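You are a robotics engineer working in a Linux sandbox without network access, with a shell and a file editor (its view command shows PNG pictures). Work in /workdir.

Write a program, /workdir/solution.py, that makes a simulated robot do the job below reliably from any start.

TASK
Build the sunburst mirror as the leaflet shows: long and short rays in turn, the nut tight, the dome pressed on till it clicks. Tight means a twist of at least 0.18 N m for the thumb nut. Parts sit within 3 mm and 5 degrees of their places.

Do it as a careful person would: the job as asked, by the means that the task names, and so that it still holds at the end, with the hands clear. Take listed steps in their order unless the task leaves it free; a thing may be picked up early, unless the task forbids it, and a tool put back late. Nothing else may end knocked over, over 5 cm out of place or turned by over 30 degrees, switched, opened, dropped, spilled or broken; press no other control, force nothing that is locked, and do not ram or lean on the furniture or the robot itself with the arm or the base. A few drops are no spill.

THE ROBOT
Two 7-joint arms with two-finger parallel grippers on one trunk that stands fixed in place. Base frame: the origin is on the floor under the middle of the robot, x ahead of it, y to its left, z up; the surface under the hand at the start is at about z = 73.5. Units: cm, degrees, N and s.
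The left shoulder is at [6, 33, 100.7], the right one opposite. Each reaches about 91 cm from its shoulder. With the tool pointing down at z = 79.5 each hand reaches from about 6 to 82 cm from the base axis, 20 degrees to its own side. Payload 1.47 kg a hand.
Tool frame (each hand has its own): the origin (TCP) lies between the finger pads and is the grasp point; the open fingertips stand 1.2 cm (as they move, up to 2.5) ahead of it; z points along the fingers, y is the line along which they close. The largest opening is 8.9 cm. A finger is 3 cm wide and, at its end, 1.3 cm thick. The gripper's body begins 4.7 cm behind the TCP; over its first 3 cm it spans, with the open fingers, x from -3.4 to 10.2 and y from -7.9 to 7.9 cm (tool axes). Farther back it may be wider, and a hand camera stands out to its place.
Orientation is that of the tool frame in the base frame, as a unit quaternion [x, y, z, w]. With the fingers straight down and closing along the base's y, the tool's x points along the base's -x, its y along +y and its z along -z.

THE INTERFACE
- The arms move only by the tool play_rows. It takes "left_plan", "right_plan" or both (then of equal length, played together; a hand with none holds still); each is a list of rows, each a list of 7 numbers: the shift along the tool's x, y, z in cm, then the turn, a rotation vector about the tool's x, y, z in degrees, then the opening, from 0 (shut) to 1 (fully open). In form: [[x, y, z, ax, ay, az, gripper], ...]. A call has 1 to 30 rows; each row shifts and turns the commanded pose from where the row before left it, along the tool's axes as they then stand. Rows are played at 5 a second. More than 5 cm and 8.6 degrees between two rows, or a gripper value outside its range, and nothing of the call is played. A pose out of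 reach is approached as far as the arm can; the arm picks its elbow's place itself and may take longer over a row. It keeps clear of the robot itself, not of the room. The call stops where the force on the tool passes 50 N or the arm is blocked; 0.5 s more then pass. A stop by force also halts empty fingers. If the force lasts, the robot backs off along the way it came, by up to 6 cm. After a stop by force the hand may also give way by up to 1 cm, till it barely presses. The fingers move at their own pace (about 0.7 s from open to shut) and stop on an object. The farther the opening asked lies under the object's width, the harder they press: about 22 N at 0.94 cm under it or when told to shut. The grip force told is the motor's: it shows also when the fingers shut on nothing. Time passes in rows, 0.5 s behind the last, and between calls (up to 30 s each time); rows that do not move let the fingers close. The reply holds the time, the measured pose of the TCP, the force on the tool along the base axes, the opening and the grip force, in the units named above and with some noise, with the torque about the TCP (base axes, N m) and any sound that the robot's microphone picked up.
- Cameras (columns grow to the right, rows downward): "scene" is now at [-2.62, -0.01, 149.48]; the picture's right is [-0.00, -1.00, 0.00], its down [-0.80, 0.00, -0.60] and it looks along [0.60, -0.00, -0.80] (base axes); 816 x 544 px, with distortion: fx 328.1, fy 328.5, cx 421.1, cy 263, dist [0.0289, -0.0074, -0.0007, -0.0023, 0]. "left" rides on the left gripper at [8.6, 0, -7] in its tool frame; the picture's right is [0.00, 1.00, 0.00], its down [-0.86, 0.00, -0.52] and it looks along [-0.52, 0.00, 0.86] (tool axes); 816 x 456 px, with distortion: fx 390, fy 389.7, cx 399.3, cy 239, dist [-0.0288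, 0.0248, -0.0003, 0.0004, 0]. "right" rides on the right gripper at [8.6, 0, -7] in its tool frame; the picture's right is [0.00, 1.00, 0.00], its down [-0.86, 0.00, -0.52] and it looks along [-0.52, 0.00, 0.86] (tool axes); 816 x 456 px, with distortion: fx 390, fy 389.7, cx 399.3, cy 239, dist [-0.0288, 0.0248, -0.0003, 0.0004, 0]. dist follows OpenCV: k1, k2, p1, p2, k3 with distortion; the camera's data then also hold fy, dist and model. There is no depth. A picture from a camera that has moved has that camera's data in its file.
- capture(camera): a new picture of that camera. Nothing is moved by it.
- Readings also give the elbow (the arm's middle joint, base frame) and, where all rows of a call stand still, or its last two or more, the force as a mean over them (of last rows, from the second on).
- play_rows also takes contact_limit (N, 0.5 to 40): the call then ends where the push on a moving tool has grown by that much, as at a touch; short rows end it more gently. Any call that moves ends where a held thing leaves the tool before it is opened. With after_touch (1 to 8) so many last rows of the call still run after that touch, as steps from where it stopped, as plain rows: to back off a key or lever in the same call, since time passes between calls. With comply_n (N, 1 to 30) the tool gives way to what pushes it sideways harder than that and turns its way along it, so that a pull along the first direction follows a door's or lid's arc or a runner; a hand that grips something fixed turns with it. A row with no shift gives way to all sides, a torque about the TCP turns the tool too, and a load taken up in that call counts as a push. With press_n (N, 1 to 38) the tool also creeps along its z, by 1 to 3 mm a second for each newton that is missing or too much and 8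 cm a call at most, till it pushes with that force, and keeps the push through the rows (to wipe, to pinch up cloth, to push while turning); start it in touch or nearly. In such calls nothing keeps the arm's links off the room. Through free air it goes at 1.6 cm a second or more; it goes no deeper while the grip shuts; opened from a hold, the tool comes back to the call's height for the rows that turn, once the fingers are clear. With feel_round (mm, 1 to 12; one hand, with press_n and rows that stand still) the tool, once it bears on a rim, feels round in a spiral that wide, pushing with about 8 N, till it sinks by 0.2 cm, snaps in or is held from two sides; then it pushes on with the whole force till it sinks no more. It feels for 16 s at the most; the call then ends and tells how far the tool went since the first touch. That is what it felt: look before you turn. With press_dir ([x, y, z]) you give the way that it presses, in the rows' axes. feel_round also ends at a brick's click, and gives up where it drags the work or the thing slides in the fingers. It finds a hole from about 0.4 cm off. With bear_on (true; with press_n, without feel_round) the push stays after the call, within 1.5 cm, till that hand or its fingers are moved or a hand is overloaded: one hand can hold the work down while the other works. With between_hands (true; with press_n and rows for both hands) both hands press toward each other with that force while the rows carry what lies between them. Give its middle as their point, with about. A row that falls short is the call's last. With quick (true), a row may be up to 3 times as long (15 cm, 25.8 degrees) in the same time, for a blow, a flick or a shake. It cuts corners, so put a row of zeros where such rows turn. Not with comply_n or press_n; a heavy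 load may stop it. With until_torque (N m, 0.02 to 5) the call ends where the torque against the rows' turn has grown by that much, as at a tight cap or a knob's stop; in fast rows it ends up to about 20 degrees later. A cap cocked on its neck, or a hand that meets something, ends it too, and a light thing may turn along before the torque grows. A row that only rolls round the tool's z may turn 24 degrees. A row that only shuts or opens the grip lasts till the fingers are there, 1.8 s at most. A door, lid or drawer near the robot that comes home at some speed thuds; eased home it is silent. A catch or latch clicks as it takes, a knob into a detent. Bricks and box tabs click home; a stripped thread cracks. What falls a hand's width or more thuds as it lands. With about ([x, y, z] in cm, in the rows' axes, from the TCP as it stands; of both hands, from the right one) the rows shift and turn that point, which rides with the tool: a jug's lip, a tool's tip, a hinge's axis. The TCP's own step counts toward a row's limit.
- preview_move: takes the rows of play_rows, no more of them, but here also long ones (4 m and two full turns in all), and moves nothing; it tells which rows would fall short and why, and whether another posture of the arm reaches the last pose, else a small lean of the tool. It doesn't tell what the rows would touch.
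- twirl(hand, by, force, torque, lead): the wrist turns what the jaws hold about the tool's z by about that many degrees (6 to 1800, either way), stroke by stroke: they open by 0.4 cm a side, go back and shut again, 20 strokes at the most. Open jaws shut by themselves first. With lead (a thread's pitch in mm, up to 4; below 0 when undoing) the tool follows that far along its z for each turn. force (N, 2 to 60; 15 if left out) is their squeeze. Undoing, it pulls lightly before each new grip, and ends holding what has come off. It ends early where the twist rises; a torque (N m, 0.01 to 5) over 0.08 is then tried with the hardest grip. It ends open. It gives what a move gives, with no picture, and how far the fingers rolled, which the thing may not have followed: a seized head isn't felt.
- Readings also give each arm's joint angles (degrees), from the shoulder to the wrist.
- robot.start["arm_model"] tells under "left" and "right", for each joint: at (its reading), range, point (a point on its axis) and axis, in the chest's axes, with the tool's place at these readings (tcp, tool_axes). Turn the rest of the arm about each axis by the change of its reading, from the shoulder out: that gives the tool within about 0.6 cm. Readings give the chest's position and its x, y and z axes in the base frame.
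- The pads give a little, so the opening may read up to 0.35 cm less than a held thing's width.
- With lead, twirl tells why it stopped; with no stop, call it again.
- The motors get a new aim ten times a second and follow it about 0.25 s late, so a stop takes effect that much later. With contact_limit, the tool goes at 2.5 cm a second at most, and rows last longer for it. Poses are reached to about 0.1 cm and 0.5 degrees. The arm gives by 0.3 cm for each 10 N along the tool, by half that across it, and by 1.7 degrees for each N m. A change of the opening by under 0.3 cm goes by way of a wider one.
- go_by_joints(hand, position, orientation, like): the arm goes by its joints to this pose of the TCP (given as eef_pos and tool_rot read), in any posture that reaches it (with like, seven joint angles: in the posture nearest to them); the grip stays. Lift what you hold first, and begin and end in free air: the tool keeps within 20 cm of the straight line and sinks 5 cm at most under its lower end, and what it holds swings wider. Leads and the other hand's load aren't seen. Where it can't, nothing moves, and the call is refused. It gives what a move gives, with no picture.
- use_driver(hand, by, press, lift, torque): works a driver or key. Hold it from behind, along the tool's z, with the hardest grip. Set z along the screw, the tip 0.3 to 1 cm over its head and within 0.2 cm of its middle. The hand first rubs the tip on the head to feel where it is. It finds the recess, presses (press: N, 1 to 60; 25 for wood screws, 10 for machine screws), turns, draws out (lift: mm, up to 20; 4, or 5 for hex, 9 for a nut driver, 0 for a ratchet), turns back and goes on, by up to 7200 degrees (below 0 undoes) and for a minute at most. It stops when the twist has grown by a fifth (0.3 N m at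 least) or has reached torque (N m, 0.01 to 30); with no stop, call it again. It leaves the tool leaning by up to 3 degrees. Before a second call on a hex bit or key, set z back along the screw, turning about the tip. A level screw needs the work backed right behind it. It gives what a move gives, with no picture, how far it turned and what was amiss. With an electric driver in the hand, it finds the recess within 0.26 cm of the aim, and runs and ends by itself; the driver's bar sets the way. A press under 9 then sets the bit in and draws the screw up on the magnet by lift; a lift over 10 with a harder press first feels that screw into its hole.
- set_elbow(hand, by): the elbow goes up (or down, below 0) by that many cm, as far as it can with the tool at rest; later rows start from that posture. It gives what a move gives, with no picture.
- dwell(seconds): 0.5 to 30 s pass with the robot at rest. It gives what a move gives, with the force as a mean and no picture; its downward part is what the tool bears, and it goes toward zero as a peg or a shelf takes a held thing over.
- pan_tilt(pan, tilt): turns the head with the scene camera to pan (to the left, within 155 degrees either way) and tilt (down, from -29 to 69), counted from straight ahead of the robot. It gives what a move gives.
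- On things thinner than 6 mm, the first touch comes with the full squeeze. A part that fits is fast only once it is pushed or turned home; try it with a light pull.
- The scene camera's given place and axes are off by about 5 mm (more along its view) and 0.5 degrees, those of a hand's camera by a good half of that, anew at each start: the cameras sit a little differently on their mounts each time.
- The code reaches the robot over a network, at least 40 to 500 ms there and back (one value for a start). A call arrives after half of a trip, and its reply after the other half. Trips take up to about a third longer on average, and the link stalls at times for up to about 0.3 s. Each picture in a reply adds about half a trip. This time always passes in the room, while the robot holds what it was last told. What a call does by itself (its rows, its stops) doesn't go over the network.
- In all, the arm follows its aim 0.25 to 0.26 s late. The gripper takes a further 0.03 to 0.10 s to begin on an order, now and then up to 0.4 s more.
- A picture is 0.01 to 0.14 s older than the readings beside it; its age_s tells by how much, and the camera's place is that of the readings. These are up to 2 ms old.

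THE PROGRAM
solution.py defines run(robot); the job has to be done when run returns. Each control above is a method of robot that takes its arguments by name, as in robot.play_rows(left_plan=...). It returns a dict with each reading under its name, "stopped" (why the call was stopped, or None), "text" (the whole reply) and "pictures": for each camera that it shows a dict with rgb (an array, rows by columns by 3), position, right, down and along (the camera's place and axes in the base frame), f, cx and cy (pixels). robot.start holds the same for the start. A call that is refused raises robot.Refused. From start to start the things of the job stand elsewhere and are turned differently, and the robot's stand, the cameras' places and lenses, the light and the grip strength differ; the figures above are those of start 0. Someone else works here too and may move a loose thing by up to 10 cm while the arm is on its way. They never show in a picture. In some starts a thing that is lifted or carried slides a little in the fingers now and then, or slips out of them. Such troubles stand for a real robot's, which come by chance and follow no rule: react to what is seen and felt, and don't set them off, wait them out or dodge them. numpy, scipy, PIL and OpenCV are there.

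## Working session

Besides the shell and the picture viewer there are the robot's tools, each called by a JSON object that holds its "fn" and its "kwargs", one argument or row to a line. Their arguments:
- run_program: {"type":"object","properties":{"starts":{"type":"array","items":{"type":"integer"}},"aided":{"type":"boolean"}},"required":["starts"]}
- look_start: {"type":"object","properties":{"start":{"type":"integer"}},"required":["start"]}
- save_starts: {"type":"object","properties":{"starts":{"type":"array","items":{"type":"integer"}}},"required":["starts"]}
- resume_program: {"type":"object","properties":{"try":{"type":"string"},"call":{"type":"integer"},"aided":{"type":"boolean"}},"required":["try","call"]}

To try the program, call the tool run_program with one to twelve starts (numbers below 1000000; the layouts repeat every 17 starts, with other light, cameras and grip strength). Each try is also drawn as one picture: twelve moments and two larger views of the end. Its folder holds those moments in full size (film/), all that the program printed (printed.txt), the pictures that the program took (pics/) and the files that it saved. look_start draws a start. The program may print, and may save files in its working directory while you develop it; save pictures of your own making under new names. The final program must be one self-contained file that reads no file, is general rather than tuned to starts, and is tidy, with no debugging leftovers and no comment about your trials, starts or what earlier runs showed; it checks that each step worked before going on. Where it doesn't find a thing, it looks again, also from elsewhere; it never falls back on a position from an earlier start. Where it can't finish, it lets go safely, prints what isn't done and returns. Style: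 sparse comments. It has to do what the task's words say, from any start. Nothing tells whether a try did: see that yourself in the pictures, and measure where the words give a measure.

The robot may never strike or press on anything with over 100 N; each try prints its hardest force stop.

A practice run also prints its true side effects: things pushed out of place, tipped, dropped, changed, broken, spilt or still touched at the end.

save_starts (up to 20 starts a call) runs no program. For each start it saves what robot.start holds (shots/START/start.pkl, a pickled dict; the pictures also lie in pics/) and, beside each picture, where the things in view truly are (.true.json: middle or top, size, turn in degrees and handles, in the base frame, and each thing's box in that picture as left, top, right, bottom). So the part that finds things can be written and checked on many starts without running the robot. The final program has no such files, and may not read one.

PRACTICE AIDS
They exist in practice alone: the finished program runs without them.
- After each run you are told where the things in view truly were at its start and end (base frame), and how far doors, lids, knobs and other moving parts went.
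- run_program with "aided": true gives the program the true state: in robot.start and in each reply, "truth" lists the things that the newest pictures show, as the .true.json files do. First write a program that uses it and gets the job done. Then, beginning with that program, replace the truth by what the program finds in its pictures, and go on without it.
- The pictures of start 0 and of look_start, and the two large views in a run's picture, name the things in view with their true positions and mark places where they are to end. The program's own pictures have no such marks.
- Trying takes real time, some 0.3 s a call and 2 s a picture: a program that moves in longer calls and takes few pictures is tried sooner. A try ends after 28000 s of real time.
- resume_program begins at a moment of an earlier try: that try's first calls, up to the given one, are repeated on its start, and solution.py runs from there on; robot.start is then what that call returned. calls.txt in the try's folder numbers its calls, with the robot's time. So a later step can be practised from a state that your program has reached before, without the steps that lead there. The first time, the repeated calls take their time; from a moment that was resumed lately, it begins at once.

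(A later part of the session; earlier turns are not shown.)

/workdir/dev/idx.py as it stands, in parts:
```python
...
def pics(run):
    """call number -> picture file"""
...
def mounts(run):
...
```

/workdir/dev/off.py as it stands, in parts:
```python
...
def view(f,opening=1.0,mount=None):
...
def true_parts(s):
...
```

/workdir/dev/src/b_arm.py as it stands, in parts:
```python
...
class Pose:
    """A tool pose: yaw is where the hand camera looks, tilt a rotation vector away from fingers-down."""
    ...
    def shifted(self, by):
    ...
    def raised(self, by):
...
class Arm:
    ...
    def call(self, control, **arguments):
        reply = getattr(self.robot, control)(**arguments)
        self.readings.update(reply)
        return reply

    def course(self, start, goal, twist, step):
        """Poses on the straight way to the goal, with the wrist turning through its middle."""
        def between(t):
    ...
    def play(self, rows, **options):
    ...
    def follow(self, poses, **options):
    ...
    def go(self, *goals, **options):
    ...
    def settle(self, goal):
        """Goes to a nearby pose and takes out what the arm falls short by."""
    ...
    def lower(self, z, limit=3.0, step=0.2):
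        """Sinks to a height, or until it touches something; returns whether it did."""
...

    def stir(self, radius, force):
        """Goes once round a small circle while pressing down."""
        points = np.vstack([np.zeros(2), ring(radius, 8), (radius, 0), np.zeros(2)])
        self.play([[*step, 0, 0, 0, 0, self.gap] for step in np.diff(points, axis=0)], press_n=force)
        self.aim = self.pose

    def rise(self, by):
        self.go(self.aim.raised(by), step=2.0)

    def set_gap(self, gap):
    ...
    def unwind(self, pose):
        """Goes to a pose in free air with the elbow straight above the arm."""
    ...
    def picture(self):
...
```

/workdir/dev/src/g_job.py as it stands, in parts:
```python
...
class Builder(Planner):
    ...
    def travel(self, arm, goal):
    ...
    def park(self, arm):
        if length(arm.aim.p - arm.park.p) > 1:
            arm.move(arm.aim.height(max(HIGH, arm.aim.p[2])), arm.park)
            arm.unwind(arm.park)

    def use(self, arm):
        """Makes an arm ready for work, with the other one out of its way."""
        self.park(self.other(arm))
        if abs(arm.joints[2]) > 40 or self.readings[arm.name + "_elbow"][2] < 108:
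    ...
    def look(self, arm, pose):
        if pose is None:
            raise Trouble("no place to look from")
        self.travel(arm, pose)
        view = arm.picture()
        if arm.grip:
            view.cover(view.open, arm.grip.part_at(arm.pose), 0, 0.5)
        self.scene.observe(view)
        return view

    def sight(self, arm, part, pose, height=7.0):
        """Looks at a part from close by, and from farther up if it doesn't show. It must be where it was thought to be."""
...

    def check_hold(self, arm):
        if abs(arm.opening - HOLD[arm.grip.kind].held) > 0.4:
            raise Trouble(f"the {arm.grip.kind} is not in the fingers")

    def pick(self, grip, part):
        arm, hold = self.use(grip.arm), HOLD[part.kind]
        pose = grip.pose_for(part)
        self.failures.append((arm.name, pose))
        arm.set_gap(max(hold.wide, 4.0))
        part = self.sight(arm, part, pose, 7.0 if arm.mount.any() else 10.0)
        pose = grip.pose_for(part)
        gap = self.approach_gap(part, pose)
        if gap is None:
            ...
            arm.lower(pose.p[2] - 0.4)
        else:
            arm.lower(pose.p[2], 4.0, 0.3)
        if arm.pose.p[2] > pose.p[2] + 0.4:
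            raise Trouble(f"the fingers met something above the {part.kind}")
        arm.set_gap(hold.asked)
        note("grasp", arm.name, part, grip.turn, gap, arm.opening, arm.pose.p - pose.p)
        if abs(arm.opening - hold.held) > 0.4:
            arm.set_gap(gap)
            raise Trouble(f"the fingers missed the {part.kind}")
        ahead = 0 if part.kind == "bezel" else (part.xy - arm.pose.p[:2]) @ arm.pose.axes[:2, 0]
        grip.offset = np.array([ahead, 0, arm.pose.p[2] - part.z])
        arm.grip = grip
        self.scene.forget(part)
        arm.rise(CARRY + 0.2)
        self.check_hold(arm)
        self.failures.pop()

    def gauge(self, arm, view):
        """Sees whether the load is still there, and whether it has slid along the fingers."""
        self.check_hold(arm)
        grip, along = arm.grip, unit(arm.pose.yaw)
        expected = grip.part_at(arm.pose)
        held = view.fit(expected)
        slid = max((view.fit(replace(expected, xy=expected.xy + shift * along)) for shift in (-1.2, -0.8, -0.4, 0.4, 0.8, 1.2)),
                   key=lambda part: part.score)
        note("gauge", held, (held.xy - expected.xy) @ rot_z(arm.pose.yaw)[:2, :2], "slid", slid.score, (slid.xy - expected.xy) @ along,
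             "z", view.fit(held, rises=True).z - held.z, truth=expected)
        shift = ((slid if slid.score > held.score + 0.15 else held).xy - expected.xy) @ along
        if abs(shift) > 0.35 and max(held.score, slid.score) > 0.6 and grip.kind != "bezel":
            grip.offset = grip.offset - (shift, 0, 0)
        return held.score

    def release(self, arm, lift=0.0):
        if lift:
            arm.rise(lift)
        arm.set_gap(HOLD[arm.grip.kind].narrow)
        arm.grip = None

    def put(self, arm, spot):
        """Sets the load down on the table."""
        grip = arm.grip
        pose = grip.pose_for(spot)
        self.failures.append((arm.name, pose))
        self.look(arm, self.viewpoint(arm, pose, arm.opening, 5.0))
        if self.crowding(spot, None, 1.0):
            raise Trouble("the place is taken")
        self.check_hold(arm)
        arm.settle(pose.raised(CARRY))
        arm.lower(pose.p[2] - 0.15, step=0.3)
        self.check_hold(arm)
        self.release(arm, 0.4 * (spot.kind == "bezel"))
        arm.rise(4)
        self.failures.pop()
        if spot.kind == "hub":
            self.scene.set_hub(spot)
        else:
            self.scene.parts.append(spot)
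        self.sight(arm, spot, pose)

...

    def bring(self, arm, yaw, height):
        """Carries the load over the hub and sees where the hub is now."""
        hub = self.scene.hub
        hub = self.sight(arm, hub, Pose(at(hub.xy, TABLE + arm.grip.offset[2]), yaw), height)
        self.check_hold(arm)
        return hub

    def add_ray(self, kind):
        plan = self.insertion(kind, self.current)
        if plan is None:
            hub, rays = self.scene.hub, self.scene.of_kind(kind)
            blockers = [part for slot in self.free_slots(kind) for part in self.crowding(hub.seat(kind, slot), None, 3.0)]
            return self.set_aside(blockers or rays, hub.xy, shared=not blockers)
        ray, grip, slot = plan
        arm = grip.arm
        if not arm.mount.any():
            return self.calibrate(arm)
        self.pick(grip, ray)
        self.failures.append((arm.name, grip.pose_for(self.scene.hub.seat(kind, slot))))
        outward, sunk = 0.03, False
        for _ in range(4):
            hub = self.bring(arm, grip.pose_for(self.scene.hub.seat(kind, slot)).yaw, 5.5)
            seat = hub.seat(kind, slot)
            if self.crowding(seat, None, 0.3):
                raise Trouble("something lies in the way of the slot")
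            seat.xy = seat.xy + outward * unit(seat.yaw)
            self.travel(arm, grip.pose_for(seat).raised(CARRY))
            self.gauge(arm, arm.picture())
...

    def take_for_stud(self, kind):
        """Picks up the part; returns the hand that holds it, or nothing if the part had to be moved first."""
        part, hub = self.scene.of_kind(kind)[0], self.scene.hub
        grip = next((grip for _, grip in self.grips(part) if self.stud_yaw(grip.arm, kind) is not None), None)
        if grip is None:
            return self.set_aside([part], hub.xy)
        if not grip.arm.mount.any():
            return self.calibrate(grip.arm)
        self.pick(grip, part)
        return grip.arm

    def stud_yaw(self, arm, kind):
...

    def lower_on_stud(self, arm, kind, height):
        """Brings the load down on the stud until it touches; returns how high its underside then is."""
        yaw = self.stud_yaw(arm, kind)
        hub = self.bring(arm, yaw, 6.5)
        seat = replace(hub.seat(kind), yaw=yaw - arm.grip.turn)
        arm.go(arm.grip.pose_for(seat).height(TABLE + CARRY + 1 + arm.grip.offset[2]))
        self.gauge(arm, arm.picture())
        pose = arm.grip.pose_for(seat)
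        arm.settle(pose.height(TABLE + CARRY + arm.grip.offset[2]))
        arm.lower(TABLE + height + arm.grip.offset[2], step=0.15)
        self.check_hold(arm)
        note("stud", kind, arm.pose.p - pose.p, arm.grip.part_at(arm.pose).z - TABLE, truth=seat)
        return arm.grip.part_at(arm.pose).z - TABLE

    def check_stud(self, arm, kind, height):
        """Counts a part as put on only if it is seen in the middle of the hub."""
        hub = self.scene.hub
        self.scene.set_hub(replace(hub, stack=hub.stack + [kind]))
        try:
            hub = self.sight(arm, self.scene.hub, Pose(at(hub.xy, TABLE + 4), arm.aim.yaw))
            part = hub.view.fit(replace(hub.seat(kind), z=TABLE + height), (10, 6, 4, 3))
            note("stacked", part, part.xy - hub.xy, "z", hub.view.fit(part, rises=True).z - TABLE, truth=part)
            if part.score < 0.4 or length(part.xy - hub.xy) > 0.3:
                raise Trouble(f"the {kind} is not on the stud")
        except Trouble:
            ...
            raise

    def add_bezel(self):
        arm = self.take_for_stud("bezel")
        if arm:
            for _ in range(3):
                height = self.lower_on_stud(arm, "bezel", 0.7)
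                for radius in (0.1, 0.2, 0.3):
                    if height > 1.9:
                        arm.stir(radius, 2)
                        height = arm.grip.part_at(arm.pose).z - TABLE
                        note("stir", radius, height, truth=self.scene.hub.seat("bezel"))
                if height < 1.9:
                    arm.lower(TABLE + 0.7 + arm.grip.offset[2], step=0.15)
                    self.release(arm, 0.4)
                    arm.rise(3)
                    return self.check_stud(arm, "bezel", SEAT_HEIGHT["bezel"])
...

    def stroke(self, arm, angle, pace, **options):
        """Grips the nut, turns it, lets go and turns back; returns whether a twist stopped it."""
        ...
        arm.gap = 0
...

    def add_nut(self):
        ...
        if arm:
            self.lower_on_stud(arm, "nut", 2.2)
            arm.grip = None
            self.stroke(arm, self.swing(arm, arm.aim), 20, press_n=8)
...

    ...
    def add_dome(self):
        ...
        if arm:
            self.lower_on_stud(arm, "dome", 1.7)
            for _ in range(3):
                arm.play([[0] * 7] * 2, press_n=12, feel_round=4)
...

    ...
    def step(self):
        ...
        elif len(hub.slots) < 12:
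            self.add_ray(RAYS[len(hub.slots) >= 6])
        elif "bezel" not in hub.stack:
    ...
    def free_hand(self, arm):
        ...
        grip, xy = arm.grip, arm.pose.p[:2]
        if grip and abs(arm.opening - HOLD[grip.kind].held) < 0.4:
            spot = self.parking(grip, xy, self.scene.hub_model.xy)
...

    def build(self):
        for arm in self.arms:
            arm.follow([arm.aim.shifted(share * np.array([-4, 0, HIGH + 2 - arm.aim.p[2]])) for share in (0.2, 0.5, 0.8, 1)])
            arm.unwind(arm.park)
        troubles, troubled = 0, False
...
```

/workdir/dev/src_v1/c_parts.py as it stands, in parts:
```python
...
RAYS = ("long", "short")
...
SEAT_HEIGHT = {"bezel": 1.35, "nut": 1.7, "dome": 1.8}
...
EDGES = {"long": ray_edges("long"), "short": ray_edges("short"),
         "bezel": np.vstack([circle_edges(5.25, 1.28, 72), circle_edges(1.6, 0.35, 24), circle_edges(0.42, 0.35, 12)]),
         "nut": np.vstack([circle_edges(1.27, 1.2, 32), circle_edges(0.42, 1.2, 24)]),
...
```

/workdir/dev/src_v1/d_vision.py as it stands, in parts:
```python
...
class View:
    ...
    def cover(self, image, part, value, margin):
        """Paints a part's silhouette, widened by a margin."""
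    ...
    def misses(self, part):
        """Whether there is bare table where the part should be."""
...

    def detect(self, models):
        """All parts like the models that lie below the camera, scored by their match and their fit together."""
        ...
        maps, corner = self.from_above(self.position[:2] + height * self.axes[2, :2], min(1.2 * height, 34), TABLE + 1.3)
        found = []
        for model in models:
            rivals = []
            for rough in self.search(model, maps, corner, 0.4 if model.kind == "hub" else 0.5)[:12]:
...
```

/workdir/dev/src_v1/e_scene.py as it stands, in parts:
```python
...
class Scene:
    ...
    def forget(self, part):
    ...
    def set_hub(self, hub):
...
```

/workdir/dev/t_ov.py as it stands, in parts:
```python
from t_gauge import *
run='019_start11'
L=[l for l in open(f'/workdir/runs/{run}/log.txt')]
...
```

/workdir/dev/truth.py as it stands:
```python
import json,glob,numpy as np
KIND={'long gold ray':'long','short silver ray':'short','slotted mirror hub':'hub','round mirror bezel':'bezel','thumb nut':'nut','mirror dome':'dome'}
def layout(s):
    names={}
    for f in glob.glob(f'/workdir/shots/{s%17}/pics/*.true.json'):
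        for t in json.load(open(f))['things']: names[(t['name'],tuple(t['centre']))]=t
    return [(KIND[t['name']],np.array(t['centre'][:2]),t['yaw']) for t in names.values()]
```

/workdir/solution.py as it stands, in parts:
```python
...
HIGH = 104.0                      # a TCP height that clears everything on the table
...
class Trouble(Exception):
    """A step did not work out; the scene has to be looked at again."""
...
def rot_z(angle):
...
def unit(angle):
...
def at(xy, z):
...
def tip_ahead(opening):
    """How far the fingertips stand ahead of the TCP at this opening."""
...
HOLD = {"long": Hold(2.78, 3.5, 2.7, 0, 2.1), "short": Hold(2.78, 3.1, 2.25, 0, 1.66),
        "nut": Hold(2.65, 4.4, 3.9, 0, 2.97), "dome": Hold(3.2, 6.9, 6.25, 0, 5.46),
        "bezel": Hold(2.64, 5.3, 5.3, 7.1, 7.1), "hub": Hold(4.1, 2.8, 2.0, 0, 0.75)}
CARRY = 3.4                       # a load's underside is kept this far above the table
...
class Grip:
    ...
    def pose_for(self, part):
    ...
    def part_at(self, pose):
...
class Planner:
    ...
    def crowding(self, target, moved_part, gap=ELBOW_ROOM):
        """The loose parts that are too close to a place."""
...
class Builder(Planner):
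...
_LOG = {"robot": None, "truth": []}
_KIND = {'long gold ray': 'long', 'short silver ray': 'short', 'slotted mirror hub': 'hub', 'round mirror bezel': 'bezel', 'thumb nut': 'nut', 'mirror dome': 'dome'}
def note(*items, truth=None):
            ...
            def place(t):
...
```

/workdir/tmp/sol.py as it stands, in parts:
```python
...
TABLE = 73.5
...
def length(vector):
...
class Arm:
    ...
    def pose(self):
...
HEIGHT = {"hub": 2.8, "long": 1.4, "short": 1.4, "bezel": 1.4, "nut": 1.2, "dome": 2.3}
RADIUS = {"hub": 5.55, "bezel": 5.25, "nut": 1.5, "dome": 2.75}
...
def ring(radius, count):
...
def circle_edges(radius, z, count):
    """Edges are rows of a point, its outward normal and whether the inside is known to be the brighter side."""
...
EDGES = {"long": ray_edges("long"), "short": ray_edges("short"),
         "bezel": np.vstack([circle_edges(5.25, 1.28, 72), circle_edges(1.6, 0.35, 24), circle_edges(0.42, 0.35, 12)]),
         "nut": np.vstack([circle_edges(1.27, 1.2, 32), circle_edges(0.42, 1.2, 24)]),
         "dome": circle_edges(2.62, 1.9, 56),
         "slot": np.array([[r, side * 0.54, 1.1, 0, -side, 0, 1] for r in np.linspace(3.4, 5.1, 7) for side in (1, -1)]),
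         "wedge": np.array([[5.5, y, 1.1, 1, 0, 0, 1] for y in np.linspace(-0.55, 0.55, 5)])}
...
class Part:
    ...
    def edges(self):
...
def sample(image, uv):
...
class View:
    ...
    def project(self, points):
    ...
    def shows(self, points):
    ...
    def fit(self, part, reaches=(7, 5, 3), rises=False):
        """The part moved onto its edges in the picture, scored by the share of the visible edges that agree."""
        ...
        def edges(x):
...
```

View /workdir/tmp/v.png

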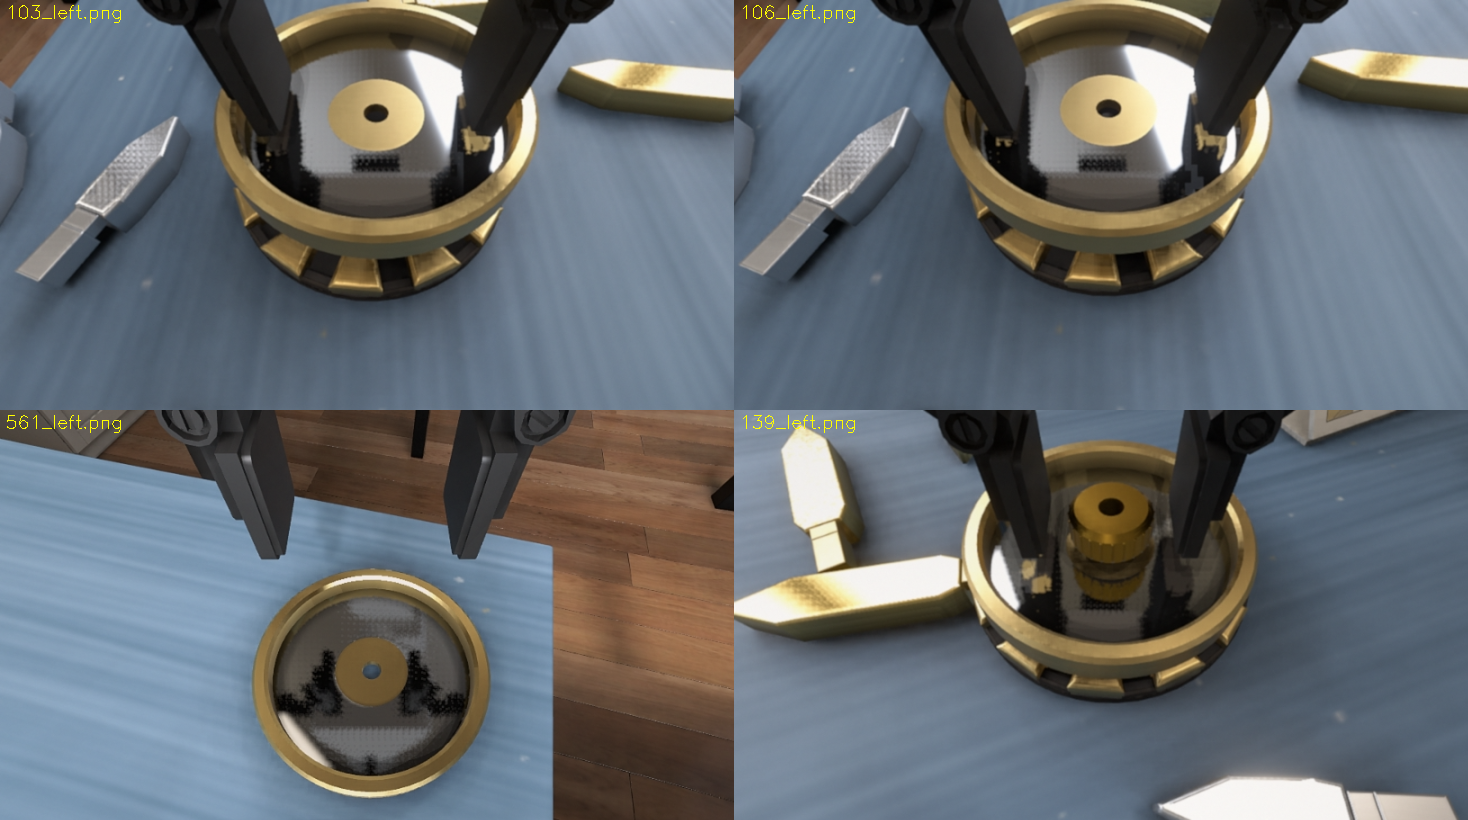

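```bash
cd /workdir/dev; cat > t_bz.py <<'E'
from off import *
from idx import pics,mounts
FIX=np.array([0.0,-0.26,-0.06,0.1,-0.1,-0.23])
for r,z in ((1.6,.35),(1.6,.39),(1.55,.39),(1.65,.39)):
  EDGES['washer']=np.vstack([circle_edges(r,z,32),circle_edges(.42,z,16)])
  print(r,z)
  for f in ['011_start0/pics/103','011_start0/pics/109','011_start0/pics/118','010_start0/pics/102','010_start0/pics/126','011_start0/pics/122','011_start0/pics/093']:
    v=view(f'../runs/{f}_left.png',7.1,FIX); p=v.arm.pose.p
    print(f[-3:],p,[ (round(h.score,2),h.xy-p[:2],round(float(h.z-p[2]),2)) for h in [v.fit(Part('washer',p[:2],0,p[2]-d),(12,8,5,3),rises=True) for d in (2.64,2.4)]])
E
python3 t_bz.py | sed 's/array//g'
```

```text
1.6 0.35
103 [54.96  2.31 79.08] [(0.96, ([ 0.05, -0.52]), -1.92), (0.96, ([ 0.05, -0.52]), -1.92)]
109 [54.79  2.35 79.15] [(0.75, ([-0.02, -0.43]), -1.79), (0.75, ([-0.02, -0.43]), -1.79)]
118 [54.93  2.23 77.09] [(0.92, ([-0.04, -0.51]), -1.67), (0.92, ([-0.04, -0.51]), -1.67)]
102 [70.43 40.8  77.08] [(0.71, ([ 0.02, -0.52]), -2.06), (0.71, ([ 0.02, -0.52]), -2.06)]
126 [70.63 41.   77.04] [(0.58, ([ 0.07, -0.72]), -1.75), (0.58, ([ 0.07, -0.73]), -1.75)]
122 [54.97  2.16 84.29] [(0.21, ([-0.04, -0.05]), -2.58), (0.23, ([ 0.79, -0.74]), -1.63)]
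093 [49.62  8.13 82.94] [(0.21, ([ 0.19, -0.11]), -2.81), (0.27, ([ 0.09, -0.05]), -2.8)]
1.6 0.39
103 [54.96  2.31 79.08] [(0.96, ([ 0.05, -0.52]), -1.96), (0.96, ([ 0.05, -0.52]), -1.96)]
109 [54.79  2.35 79.15] [(0.75, ([-0.02, -0.44]), -1.83), (0.75, ([-0.02, -0.44]), -1.83)]
118 [54.93  2.23 77.09] [(0.92, ([-0.04, -0.51]), -1.71), (0.92, ([-0.04, -0.51]), -1.71)]
102 [70.43 40.8  77.08] [(0.71, ([ 0.02, -0.52]), -2.1), (0.71, ([ 0.02, -0.52]), -2.1)]
126 [70.63 41.   77.04] [(0.58, ([ 0.07, -0.72]), -1.79), (0.58, ([ 0.07, -0.73]), -1.79)]
122 [54.97  2.16 84.29] [(0.27, ([0.04, 0.28]), -2.97), (0.29, ([0.95, 0.49]), -2.7)]
093 [49.62  8.13 82.94] [(0.21, ([ 0.19, -0.11]), -2.85), (0.21, ([-0.49,  0.39]), -3.23)]
1.55 0.39
103 [54.96  2.31 79.08] [(0.83, ([ 0.05, -0.78]), -1.69), (0.83, ([ 0.05, -0.78]), -1.69)]
109 [54.79  2.35 79.15] [(0.71, ([-0.01, -0.7 ]), -1.56), (0.71, ([-0.02, -0.7 ]), -1.56)]
118 [54.93  2.23 77.09] [(0.85, ([-0.03, -0.78]), -1.45), (0.85, ([-0.03, -0.78]), -1.45)]
102 [70.43 40.8  77.08] [(0.6, ([ 0.01, -0.73]), -1.88), (0.6, ([ 0.01, -0.73]), -1.88)]
126 [70.63 41.   77.04] [(0.56, ([ 0.08, -1.03]), -1.48), (0.56, ([ 0.08, -1.03]), -1.48)]
122 [54.97  2.16 84.29] [(0.21, ([0.09, 0.25]), -2.92), (0.25, ([-0.  , -0.88]), -1.45)]
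093 [49.62  8.13 82.94] [(0.21, ([ 0.36, -0.32]), -2.67), (0.19, ([-0.26,  0.13]), -2.91)]
1.65 0.39
103 [54.96  2.31 79.08] [(1.0, ([ 0.05, -0.26]), -2.23), (1.0, ([ 0.05, -0.26]), -2.23)]
109 [54.79  2.35 79.15] [(0.85, ([-0.02, -0.17]), -2.11), (0.85, ([-0.02, -0.17]), -2.11)]
118 [54.93  2.23 77.09] [(0.9, ([-0.04, -0.26]), -1.97), (0.9, ([-0.04, -0.26]), -1.96)]
102 [70.43 40.8  77.08] [(0.71, ([ 0.03, -0.28]), -2.34), (0.71, ([ 0.03, -0.28]), -2.34)]
126 [70.63 41.   77.04] [(0.73, ([ 0.05, -0.4 ]), -2.14), (0.73, ([ 0.05, -0.4 ]), -2.13)]
122 [54.97  2.16 84.29] [(0.23, ([0.07, 0.43]), -3.14), (0.21, ([ 0.51, -0.2 ]), -2.21)]
093 [49.62  8.13 82.94] [(0.25, ([ 0.29, -0.13]), -2.87), (0.19, ([-0.52,  0.47]), -3.36)]
```

```bash
cd /workdir/dev; cat > t_circ.py <<'E'
from off import *
from idx import pics,mounts
V={k:[] for k in ('bezel','nut','dome')}
for s,run in ((1,'019_start1'),(11,'019_start11')):
    M=mounts(run); T=true_parts(s)
    for c,f in pics(run).items():
        if 'scene' in f or c>508+200*(s==11): continue
        v=view(f,5.3,np.array(M['left' if 'left' in f else 'right']))
        for t in T:
            if t.kind in V and v.position[2]<TABLE+24 and v.shows(t.edges()[:,:3]).mean()>.95 and length(t.xy-v.position[:2])<16:
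                h=v.fit(t)
                if h.score>.4 and length(h.xy-t.xy)<.3: V[t.kind].append((v,t))
for k,vs in V.items():
    print(k,len(vs))
    rs=np.arange(.3,RADIUS[k]+.3,.025); zs=np.arange(0,HEIGHT[k]+.15,.05); A=np.zeros((len(zs),len(rs)))
    for v,t in vs[:40]:
        g=np.sqrt(sum(cv2.Sobel(v.log[...,c],-1,*d,ksize=3)**2 for c in range(3) for d in ((1,0),(0,1))))/8
        g=np.minimum(g,.25)
        n=ring(1,72); P=np.zeros((len(zs),len(rs),72,3)); P[...,:2]=t.xy+rs[None,:,None,None]*n; P[...,2]=TABLE+zs[:,None,None]
        A+=sample(g,v.project(P)).mean(-1)
    A/=len(vs[:40]); m=(A==ndimage.maximum_filter(A,(5,5)))&(A>.6*A.max())
    print([(round(rs[j],2),round(zs[i],2),round(A[i,j],3)) for i,j in zip(*np.nonzero(m))])
E
python3 t_circ.py | sed 's/np.float64//g'
```

```text
bezel 2
[((5.33), (0.15), (0.14)), ((0.4), (0.2), (0.209)), ((1.78), (0.25), (0.185)), ((5.15), (0.4), (0.133)), ((4.6), (0.45), (0.22)), ((5.35), (0.6), (0.141)), ((4.2), (1.1), (0.152)), ((1.9), (1.15), (0.145)), ((5.35), (1.15), (0.201)), ((4.63), (1.25), (0.19)), ((4.03), (1.35), (0.146)), ((4.8), (1.35), (0.153)), ((5.2), (1.4), (0.185)), ((4.68), (1.5), (0.149))]
nut 0
[]
dome 2
[((2.78), (0.2), (0.126)), ((0.3), (0.55), (0.112)), ((0.3), (0.7), (0.112)), ((3.03), (1.0), (0.104)), ((2.78), (1.05), (0.105)), ((0.45), (1.1), (0.106)), ((2.9), (1.1), (0.103)), ((1.98), (1.15), (0.104)), ((2.78), (1.2), (0.106)), ((2.25), (1.3), (0.116)), ((2.33), (1.4), (0.116)), ((0.73), (1.45), (0.104)), ((2.45), (1.8), (0.171)), ((0.32), (2.05), (0.118)), ((0.53), (2.3), (0.123)), ((0.45), (2.4), (0.122)), ((1.08), (2.4), (0.118))]/workdir/dev/t_circ.py:21: RuntimeWarning: invalid value encountered in divide
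  A/=len(vs[:40]); m=(A==ndimage.maximum_filter(A,(5,5)))&(A>.6*A.max())
```

```bash
cd /workdir; cat > dev/ed.py <<'E'
def sub(f,a,b,n=1):
    p='/workdir/dev/src/'+f; s=open(p).read(); assert s.count(a)>=1,(f,a); open(p,'w').write(s.replace(a,b,n))
def between(f,a,b,new):
    p='/workdir/dev/src/'+f; s=open(p).read(); i=s.index(a); j=s.index(b,i) if b else len(s); open(p,'w').write(s[:i]+new+s[j:])
E
cd dev; python3 - <<'E'
from ed import *
sub('c_parts.py','''circle_edges(1.6, 0.35, 24), circle_edges(0.42, 0.35, 12)]),''','''circle_edges(1.7, 0.38, 36), circle_edges(0.42, 0.38, 12)]),
         "washer": np.vstack([circle_edges(1.7, 0.38, 32), circle_edges(0.42, 0.38, 16)]),''')
between('b_arm.py','    def stir(','    def rise(','''    def sink(self, z, slack):
        """Sinks to a height, going round in small circles under light pressure where it catches; returns whether it got there."""
        self.lower(z - 0.35, 2.0, 0.12)
        for radius in (0.12, 0.22, 0.3):
            if self.pose.p[2] < z + slack:
                break
            points = np.vstack([np.zeros(2), ring(radius, 8), (radius, 0), np.zeros(2)])
            self.play([[*step, 0, 0, 0, 0, self.gap] for step in np.diff(points, axis=0)], press_n=2)
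            self.aim = self.pose
            note("  stir", radius, self.pose.p[2] - z)
        return self.pose.p[2] < z + slack

''')
sub('b_arm.py','''        reply = getattr(self.robot, control)(**arguments)
''','''        try:
            reply = getattr(self.robot, control)(**arguments)
        except self.robot.Refused as refusal:
            self.aim = self.pose
            raise Trouble(f"the {self.name} arm refused: {refusal}")
''')
sub('g_job.py','''        if arm.grip:
            view.cover(''','''        if arm.grip:
            self.gauge(arm, view)
            view.cover(''')
between('g_job.py','    def check_hold(','    def pick(','''    def holds(self, arm, view=None):
        """Whether the load is in the fingers. Of the bezel, which is held from inside, only a picture tells."""
        if arm.grip.kind != "bezel":
            return abs(arm.opening - HOLD[arm.grip.kind].held) < 0.4
        bezel = arm.grip.part_at(arm.pose)
        washer = (view or arm.picture()).fit(replace(bezel, kind="washer", z=bezel.z + 0.2), (12, 8, 5, 3))
        note("washer", washer, washer.xy - bezel.xy, truth=bezel)
        return washer.score > 0.45 and length(washer.xy - bezel.xy) < 0.7

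    def check_hold(self, arm, view=None):
        if not self.holds(arm, view):
            raise Trouble(f"the {arm.grip.kind} is not in the fingers")

''')
between('g_job.py','    def gauge(','    def release(','''    def gauge(self, arm, view):
        """Sees whether the load is still there, and whether it has slid along the fingers."""
        self.check_hold(arm, view)
        grip, along = arm.grip, unit(arm.pose.yaw)
        if grip.kind in ("bezel", "hub"):
            return
        expected = grip.part_at(arm.pose)
        fits = [view.fit(replace(expected, xy=expected.xy + shift * along)) for shift in (0, -0.45, 0.45, -0.9, 0.9)]
        best = max(fits, key=lambda part: part.score)
        shift = (best.xy - expected.xy) @ along
        note("gauge", fits[0], (fits[0].xy - expected.xy) @ rot_z(arm.pose.yaw)[:2, :2], "best", best.score, shift, truth=expected)
        if abs(shift) > 0.35 and best.score > max(0.6, fits[0].score + 0.15 * (best is not fits[0]) - 0.01):
            grip.offset = grip.offset - (shift, 0, 0)
            note("SLID")

''')
sub('g_job.py','''        self.check_hold(arm)
        arm.settle(pose.raised(CARRY))
        arm.lower(pose.p[2] - 0.15, step=0.3)
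        self.check_hold(arm)
''','''        arm.settle(pose.raised(CARRY))
        arm.lower(pose.p[2] - 0.15, step=0.3)
''')
between('g_job.py','    def bring(','    def add_ray(','''    def bring(self, arm, yaw, height):
        """Carries the load over the hub and sees where the hub is now."""
        hub = self.scene.hub
        return self.sight(arm, hub, Pose(at(hub.xy, TABLE + arm.grip.offset[2]), yaw), height)

''')
between('g_job.py','        outward, sunk = 0.03, False','    def take_for_stud(','''        for _ in range(2):
            seat = self.bring(arm, grip.pose_for(self.scene.hub.seat(kind, slot)).yaw, 5.5).seat(kind, slot)
            if self.crowding(seat, None, 0.3):
                raise Trouble("something lies in the way of the slot")
            pose = grip.pose_for(seat)
            self.travel(arm, pose.raised(CARRY))
            arm.settle(pose.raised(1.15))
            sunk = arm.sink(pose.p[2], 0.17)
            note("insert", slot, (arm.pose.p - pose.p) @ rot_z(seat.yaw), truth=seat)
            self.check_hold(arm)
            if sunk:
                break
        self.release(arm)
        arm.rise(3)
        self.check_seat(arm, kind, slot)
        self.failures.pop()

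    def check_seat(self, arm, kind, slot):
        """Counts a ray as put in only if its tang feels flush with the hub and it is seen in its slot."""
        hub = self.scene.hub
        tang = Pose(at(hub.xy + 4.2 * unit(hub.yaw + 30 * slot), TABLE + 1.4 + tip_ahead(0)), arm.aim.yaw)
        arm.gap = 0
        arm.go(tang.raised(1.5))
        flush = arm.sink(tang.p[2], 0.2)
        note("touch", arm.pose.p[2] - tang.p[2])
        arm.gap = 4.0
        self.scene.set_hub(replace(hub, slots={**hub.slots, slot: kind}))
        try:
            hub = self.sight(arm, self.scene.hub, Pose(at(hub.xy, TABLE + 2.8), tang.yaw), 9)
            seat = hub.seat(kind, slot)
            ray = hub.view.fit(seat)
            note("seat", ray, (ray.xy - seat.xy) @ rot_z(seat.yaw)[:2, :2], ray.yaw - seat.yaw, truth=ray)
            if not flush or ray.score < 0.4 or length(ray.xy - seat.xy) > 0.35 or abs(ray.yaw - seat.yaw) > 4:
                self.scene.parts.append(ray)
                raise Trouble("the ray is not in its slot")
        except Trouble:
            del self.scene.hub_model.slots[slot]
            raise

''')
between('g_job.py','    def lower_on_stud(','    def check_stud(','''    def over_stud(self, arm, kind):
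        """Brings the load just over the stud; returns the pose that would hold it in its place."""
        yaw = self.stud_yaw(arm, kind)
        if yaw is None:
            raise Trouble("the hand can't get at the stud")
        seat = replace(self.bring(arm, yaw, 6.5).seat(kind), yaw=yaw - arm.grip.turn)
        pose = arm.grip.pose_for(seat)
        arm.settle(pose.raised(TABLE + CARRY - seat.z))
        return pose

''')
between('g_job.py','    def add_bezel(','    def stroke(','''    def add_bezel(self):
        arm = self.take_for_stud("bezel")
        if arm:
            for _ in range(3):
                pose = self.over_stud(arm, "bezel")
                sunk = arm.sink(pose.p[2], 0.45)
                note("stud", arm.pose.p - pose.p, truth=self.scene.hub.seat("bezel"))
                if sunk:
                    self.release(arm, 0.4)
                    arm.rise(3)
                    return self.check_stud(arm, "bezel", SEAT_HEIGHT["bezel"])
            raise Trouble("the bezel doesn't go onto the stud")

''')
sub('g_job.py','''            self.lower_on_stud(arm, "nut", 2.2)
''','''            pose = self.over_stud(arm, "nut")
            arm.lower(pose.p[2] + 0.4, step=0.15)
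            note("stud", arm.pose.p - pose.p, truth=self.scene.hub.seat("nut"))
            self.check_hold(arm)
''')
sub('g_job.py','''            self.lower_on_stud(arm, "dome", 1.7)
''','''            pose = self.over_stud(arm, "dome")
            arm.lower(pose.p[2] - 0.1, step=0.15)
            note("stud", arm.pose.p - pose.p, truth=self.scene.hub.seat("dome"))
            self.check_hold(arm)
''')
sub('g_job.py','RAYS[len(hub.slots) >= 6]','"long" if list(hub.slots.values()).count("long") < 6 else "short"')
sub('g_job.py','if grip and abs(arm.opening - HOLD[grip.kind].held) < 0.4:','if grip and self.holds(arm):')
sub('g_job.py','''            arm.follow([arm.aim.shifted(share * np.array([-4, 0, HIGH + 2 - arm.aim.p[2]])) for share in (0.2, 0.5, 0.8, 1)])
''','''            away = np.array([-4, 0, HIGH + 2 - arm.aim.p[2]])
            arm.follow([arm.aim.shifted(share * away) for share in np.linspace(0, 1, 3 + int(length(away) / 3))[1:]])
''')
sub('e_scene.py','''        found = []
        for part in sorted((p for view in views if view.arm for p in view.detect(models)), key=lambda p: -p.score):
''','''        loose = [part for part in self.parts if part.kind != "hub"]
        found = []
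        for part in sorted((p for view in views if view.arm for p in view.detect(models) + view.track(loose)), key=lambda p: -p.score):
''')
sub('d_vision.py','''    def detect(self, models):''','''    def track(self, parts):
        """Those of these parts that show clearly where they were."""
        near = [part for part in parts if length(at(part.xy, part.z) - self.position) < 25
                and self.shows(part.edges()[:, :3]).mean() > 0.8 and not self.misses(part)]
        return [replace(part, score=part.score + 0.5) for part in map(self.refine, near) if part.score > 0.6]

    def detect(self, models):''')
sub('g_job.py','''            arm.set_gap(gap)
            raise Trouble(f"the fingers missed''','''            arm.set_gap(gap)
            self.scene.forget(part)
            raise Trouble(f"the fingers missed''')
E
cat > x2.py <<'E'


M = {1: {"left": [-0.17, -0.02, 0.34, -0.1, 0.11, -0.17], "right": [0.08, -0.14, -0.26, 0.09, 0.28, 0.11]}}


def _builder(robot, mounts):
    class R:
        Refused = robot.Refused
        start = dict(robot.start)
        def __getattr__(self, n): return getattr(robot, n)
    R.start.update(robot.dwell(seconds=0.5))
    b = Builder(R())
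    for a in b.arms: a.mount = np.array(mounts[a.name])
    b.lift_off()
    robot.capture(camera="scene")
    T = [(_KIND.get(t["name"]), np.array(t["centre"]), t["yaw"]) for t in _LOG["truth"]]
    c, y = next((c, y) for k, c, y in T if k == "hub")
    hub = Part("hub", c[:2], y)
    for k, p, y in sorted(T, key=lambda t: t[1][2]):
        r = length(p[:2] - c[:2])
        if k in RAYS and abs(r - (8.5 if k == "long" else 6.95)) < 0.3 and p[2] < 74.3: hub.slots[int(round((y - hub.yaw) / 30)) % 12] = k
        if k in SEAT_HEIGHT and r < 0.3: hub.stack.append(k)
    note("inject", hub, hub.slots, hub.stack)
    b.scene.hub_model = hub
    return b


def _run(robot):
    _builder(robot, M[1]).build()
E
python3 - <<'E'
from ed import *
sub('g_job.py','''    def build(self):
        for arm in self.arms:
            away''','''    def lift_off(self):
        for arm in self.arms:
            away''')
sub('g_job.py','''            arm.unwind(arm.park)
        troubles, troubled''','''            arm.unwind(arm.park)

    def build(self):
        self.lift_off()
        troubles, troubled''')
E
cd ..; sh dev/build.sh; cat dev/x2.py >> solution.py; python3 -m py_compile solution.py
```

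```text
(no output)
```

{"fn": "resume_program", "kwargs": {
  "try": "019_start1",
  "call": 502,
  "aided": true
}}

```text
start 1: the program ran to its end; ended at 3946 s after 1113 calls; force stops 0; side effects: none; picture: runs/022_start1/film.png
truly, at the start (base frame, cm): slotted mirror hub middle [55.1, 4.8, 74.9], turned -101.0 degrees; long gold ray middle [66.0, 1.9, 74.2], turned 98.0 degrees; short silver ray middle [58.1, -21.5, 74.2], turned 58.0 degrees; long gold ray middle [49.0, 23.5, 74.2], turned -85.0 degrees; short silver ray middle [48.3, -30.4, 74.2], turned 129.0 degrees; long gold ray middle [56.2, 35.1, 74.2], turned -4.0 degrees; short silver ray middle [62.6, -45.0, 74.2], turned 127.0 degrees; long gold ray middle [81.8, 16.2, 74.2], turned 109.0 degrees; short silver ray middle [72.6, 10.6, 74.2], turned 67.0 degrees; long gold ray middle [62.8, 20.1, 74.2], turned -178.0 degrees; short silver ray middle [56.5, -36.1, 74.2], turned 98.0 degrees; long gold ray middle [70.6, 33.1, 74.2], turned 178.0 degrees; short silver ray middle [67.4, -11.9, 74.2], turned -124.0 degrees; round mirror bezel middle [51.6, 44.5, 74.2], turned -166.0 degrees; thumb nut middle [45.7, -43.3, 74.1], turned -23.0 degrees; mirror dome middle [67.1, -29.1, 74.6], turned 20.0 degrees
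truly, at the end (base frame, cm): slotted mirror hub middle [54.5, 2.5, 74.9], turned 128.0 degrees; long gold ray middle [57.6, 10.5, 74.2], turned 70.0 degrees; short silver ray middle [48.0, 5.1, 74.2], turned 160.0 degrees; long gold ray middle [63.0, 3.8, 74.2], turned 10.0 degrees; short silver ray middle [53.5, 9.4, 74.2], turned 100.0 degrees; long gold ray middle [51.4, -5.5, 74.2], turned -110.0 degrees; short silver ray middle [49.1, -1.8, 74.2], turned -140.0 degrees; long gold ray middle [46.1, 1.2, 74.2], turned -170.0 degrees; short silver ray middle [61.0, 0.0, 74.2], turned -20.0 degrees; long gold ray middle [59.9, -4.2, 74.2], turned -50.0 degrees; short silver ray middle [60.0, 6.9, 74.2], turned 40.0 degrees; long gold ray middle [49.1, 9.2, 74.2], turned 130.0 degrees; short silver ray middle [55.6, -4.4, 74.2], turned -80.0 degrees; round mirror bezel middle [54.6, 2.5, 75.6], turned 9.0 degrees; thumb nut middle [54.5, 2.5, 75.9], turned -68.0 degrees; mirror dome middle [67.1, -29.1, 74.6], turned 20.0 degrees
the hub has been moved
the hub has been moved
the hub has been moved
the hub has been moved
```

```bash
cd /workdir; wc -l runs/022_start1/log.txt; cut -c1-200 runs/022_start1/log.txt | sed 's/ z0.00//; s/ | true/ |/' | head -75
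```

```text
203 runs/022_start1/log.txt
   6 inject <hub 54.00 3.00 -101.0 s0.00> {10: 'long', 1: 'short', 8: 'long', 11: 'short', 4: 'long', 3: 'short', 7: 'short', 6: 'long', 9: 'short', 0: 'long'} []
  38 survey [('dome', 1.45)] 6
  41 drag <long 83.49 31.52 91.3 s1.71> False [-12.0, 0.23]
  81 survey [] 6
  84 drag <long 82.69 31.41 92.7 s1.73> False [-11.0, 0.23]
  99 drag <long 80.99 31.51 93.6 s1.35> False [-9.0, 0.18]
 114 drag <long 79.75 31.51 93.3 s1.44> False [-8.0, 0.16]
 128 drag <long 78.23 31.75 93.6 s1.35> False [-6.54, 2.51]
 144 sight <long 77.17 32.05 92.9 s1.52> | [0.04, 0.02] z 74.2 yaw 93.0
 148 grasp left <long 77.17 32.05 92.9 s1.52> 0 3.50 2.12 [-0.04, 0.11, 0.1]
 152 gauge <long 42.92 20.64 -84.2 z5.06 s0.51> [0.04, 0.02] best 0.60 0.09 | [-0.01, -0.05] z 79.3 yaw -84.0
 159 sight <long 42.92 22.99 -84.0 s1.28> | [-0.04, -0.07] z 74.2 yaw -84.0
 163 sight <long 42.90 23.01 -84.6 s1.38> | [-0.01, -0.08] z 74.2 yaw -84.0
 169 grasp left <long 42.90 23.01 -84.6 s1.38> 180 3.50 2.07 [-0.07, -0.01, 0.02]
 172 gauge <long 52.22 4.57 -40.7 z5.52 s0.69> [-0.0, -0.03] best 0.69 -0.00 | [0.11, -0.07] z 79.7 yaw -41.0
 174 gauge <long 52.17 4.61 -40.7 z8.47 s0.66> [-0.06, -0.03] best 0.77 -0.07 | [0.1, -0.04] z 82.7 yaw -41.0
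 176 gauge <long 52.20 4.58 -40.4 z14.55 s0.83> [-0.05, -0.02] best 0.83 -0.05 | [0.06, -0.02] z 88.7 yaw -41.0
 176 sight <hub 53.97 3.06 -100.5 s1.67> | [0.03, -0.06] z 74.9 yaw -101.0
 182 insert 2 [0.01, -0.02, 0.03] | [0.07, -0.03] z 74.2 yaw -40.0
 186 touch -0.00
 188 sight <hub 53.97 3.04 -100.6 s1.68> | [0.03, -0.04] z 74.9 yaw -100.0
 188 seat <long 60.49 -2.41 -39.6 s0.81> [0.11, 0.09] 0.92 | [-0.08, -0.01] z 74.2 yaw -40.0
 193 sight <short 65.93 -15.31 -96.9 s1.71> | [-0.0, -0.0] z 74.2 yaw -97.0
 197 grasp right <short 65.93 -15.31 -96.9 s1.71> 180 3.10 1.69 [0.13, 0.17, 0.0]
 200 gauge <short 52.76 1.24 49.1 z5.58 s0.60> [0.1, -0.02] best 0.70 -0.01 | [-0.01, -0.03] z 79.8 yaw 49.0
 200 sight <hub 53.93 3.04 -100.4 s1.67> | [0.07, -0.04] z 74.9 yaw -100.0
 204 insert 5 [-0.05, -0.07, 0.0] | [0.05, -0.03] z 74.2 yaw 50.0
 208 touch 0.01
 210 sight <hub 53.91 2.99 -100.5 s1.74> | [0.09, 0.01] z 74.9 yaw -101.0
 210 seat <short 59.36 9.33 50.2 s1.00> [-0.01, -0.02] 0.70 | [0.05, -0.04] z 74.2 yaw 50.0
 215 sight <bezel 51.61 44.47 0.0 s1.41> | [-0.01, 0.03] z 74.2 yaw -166.0
 219 grasp left <bezel 51.61 44.47 0.0 s1.41> 195 5.30 7.04 [0.02, -0.02, -0.01]
 221 washer <washer 51.57 44.50 -0.1 z3.81 s0.94> [-0.03, 0.02] | [-0.0, 0.03] z 77.9 yaw -166.0
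 223 washer <washer 51.67 4.37 -46.9 z6.47 s0.96> [-0.02, 0.07] | [0.01, 0.0] z 80.6 yaw 147.0
 225 washer <washer 51.71 4.36 -46.9 z9.52 s0.90> [-0.07, 0.08] | [0.02, 0.02] z 83.7 yaw 147.0
 227 washer <washer 51.82 4.27 -46.9 z15.48 s0.96> [-0.03, 0.07] | [-0.05, 0.0] z 89.6 yaw 147.0
 227 sight <hub 53.98 3.02 -100.7 s1.62> | [0.02, -0.02] z 74.9 yaw -101.0
 233   stir 0.12 0.16
 233 stud [-0.03, 0.11, 0.16] | [-0.08, 0.08] z 75.9 yaw 148.0
 238 sight <hub 53.84 3.21 -100.4 s1.62> | [0.06, -0.11] z 74.9 yaw -101.0
 238 stacked <bezel 53.84 3.23 -100.4 z1.35 s0.77> [-0.0, 0.02] z 1.61 | [0.06, -0.03] z 75.6 yaw 148.0
 243 sight <nut 45.69 -43.31 0.0 s1.83> | [0.01, 0.01] z 74.1 yaw -23.0
 249 grasp right <nut 45.69 -43.31 0.0 s1.83> 165 4.40 2.94 [-0.09, -0.08, -0.12]
 253 gauge <nut 55.76 1.55 152.1 z6.61 s0.82> [0.07, -0.02] best 0.82 0.07 | [-0.02, -0.02] z 80.7 yaw 129.0
 255 gauge <nut 55.86 1.49 152.1 z9.49 s0.81> [0.05, -0.01] best 0.83 0.05 | [-0.03, -0.04] z 83.6 yaw 129.0
 257 gauge <nut 55.83 1.44 152.1 z15.53 s0.80> [0.04, -0.02] best 0.80 0.04 | [-0.01, 0.02] z 89.7 yaw 129.0
 257 sight <hub 53.95 3.16 -100.9 s1.61> | [-0.05, -0.06] z 74.9 yaw -101.0
 262 stud [0.02, -0.11, 0.84] | [0.05, -0.16] z 76.7 yaw 129.0
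 263 stroke None [54.03, 3.08, 78.56] 0.47 [0.03, 0.03, -0.02] 4.36 | [0.05, -0.06] z 76.6 yaw -62.0
 267 sight <hub 54.09 3.11 -101.5 s1.61> | [-0.09, -0.01] z 74.9 yaw -101.0
 267 stacked <nut 54.05 3.10 -101.5 z2.45 s0.93> [-0.04, -0.01] z 2.32 | [-0.05, 0.0] z 76.6 yaw -62.0
 270 sight <hub 54.09 3.11 -101.6 s1.62> | [-0.09, -0.01] z 74.9 yaw -101.0
 276 stroke None [54.09, 3.32, 78.18] 0.06 [-0.04, 0.07, -0.04] 4.39 | [0.11, 0.19] z 76.5 yaw 103.0
 282 stroke None [54.07, 3.35, 78.12] -0.31 [0.03, -0.01, 0.0] 4.39 | [0.11, 0.19] z 76.5 yaw -94.0
 285 stroke None [54.11, 3.37, 78.14] 0.18 [-0.05, 0.0, -0.01] 4.39 | [0.11, 0.19] z 76.4 yaw 72.0
 288 stroke None [54.09, 3.32, 78.02] -0.08 [0.01, 0.0, -0.01] 4.38 | [0.11, 0.19] z 76.3 yaw -120.0
 291 stroke None [54.13, 3.36, 78.16] 0.14 [0.0, 0.02, -0.02] 4.44 | [0.11, 0.29] z 76.3 yaw 54.0
 297 stroke None [54.08, 3.31, 78.22] -0.03 [-0.04, 0.01, -0.03] 4.39 | [0.11, 0.29] z 76.2 yaw -139.0
 303 stroke None [54.15, 3.27, 78.1] 0.01 [0.01, 0.01, 0.01] 4.40 | [0.11, 0.19] z 76.1 yaw 29.0
 307 stroke None [54.04, 3.19, 78.11] -0.20 [-0.01, -0.03, -0.01] 4.43 | [0.11, 0.19] z 76.1 yaw -162.0
 311 stroke None [54.07, 3.21, 78.04] 0.21 [-0.01, 0.02, 0.02] 4.40 | [0.01, 0.09] z 76.0 yaw 5.0
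 317 stroke None [54.06, 3.19, 78.13] -0.24 [0.04, -0.02, -0.01] 4.44 | [0.01, 0.09] z 75.9 yaw 172.0
 321 stroke stopped in row 5 (right hand): the torque grew by the amount asked; the commanded pose is now the measured one [54.19, 3.21, 78.02] -44.14 [0.04, -0.07, -0.04] 2.93 | [0.11, 0.19] z 7
 325 sight <hub 54.23 3.22 -98.6 s1.62> | [-0.03, 0.08] z 74.9 yaw -99.0
 336 pin [0.08, 0.0, -0.0] [-1.0, 0.1, 10.4] [-11.8, 37.2, 15.8, 109.4, 51.8, 55.8, 44.3] | [-0.03, 0.08] z 74.9 yaw -99.0
 338 stroke stopped in row 16 (right hand): the torque grew by the amount asked; the commanded pose is now the measured one [54.25, 3.21, 78.12] -40.11 [0.02, -0.01, -0.12] 2.96 | [-0.03, 0.08] z
 344 stroke None [54.28, 3.19, 78.1] -74.54 [-0.02, 0.02, 0.05] 2.93 | [0.07, -0.02] z 75.9 yaw 23.0
 350 stroke None [54.34, 3.1, 78.09] -75.36 [0.02, 0.03, 0.06] 2.88 | [0.17, -0.22] z 75.9 yaw -38.0
 356 stroke stopped in row 24 (right hand): the torque grew by the amount asked; the commanded pose is now the measured one [54.4, 2.92, 78.06] -59.55 [0.05, -0.06, -0.08] 2.88 | [0.17, -0.32] z 
 359 stroke None [54.36, 3.1, 78.05] -74.77 [-0.02, 0.02, 0.03] 2.93 | [0.17, -0.12] z 75.9 yaw -157.0
 365 stroke None [54.52, 3.16, 78.12] -74.94 [-0.03, -0.01, 0.14] 3.02 | [0.27, -0.02] z 75.9 yaw 131.0
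 371 stroke None [54.49, 3.05, 78.07] -74.91 [-0.02, -0.03, 0.06] 2.93 | [0.27, -0.12] z 75.9 yaw 56.0
 377 stroke None [54.37, 3.11, 78.08] -75.17 [-0.01, -0.01, -0.01] 2.96 | [0.17, -0.12] z 76.0 yaw -17.0
 381 stroke None [54.55, 3.05, 78.11] -74.92 [-0.03, 0.02, -0.02] 2.97 | [0.27, -0.02] z 75.9 yaw -92.0
 386 stroke None [54.74, 3.04, 78.15] -74.97 [-0.04, 0.03, 0.09] 2.91 | [0.47, -0.12] z 75.9 yaw -159.0
```

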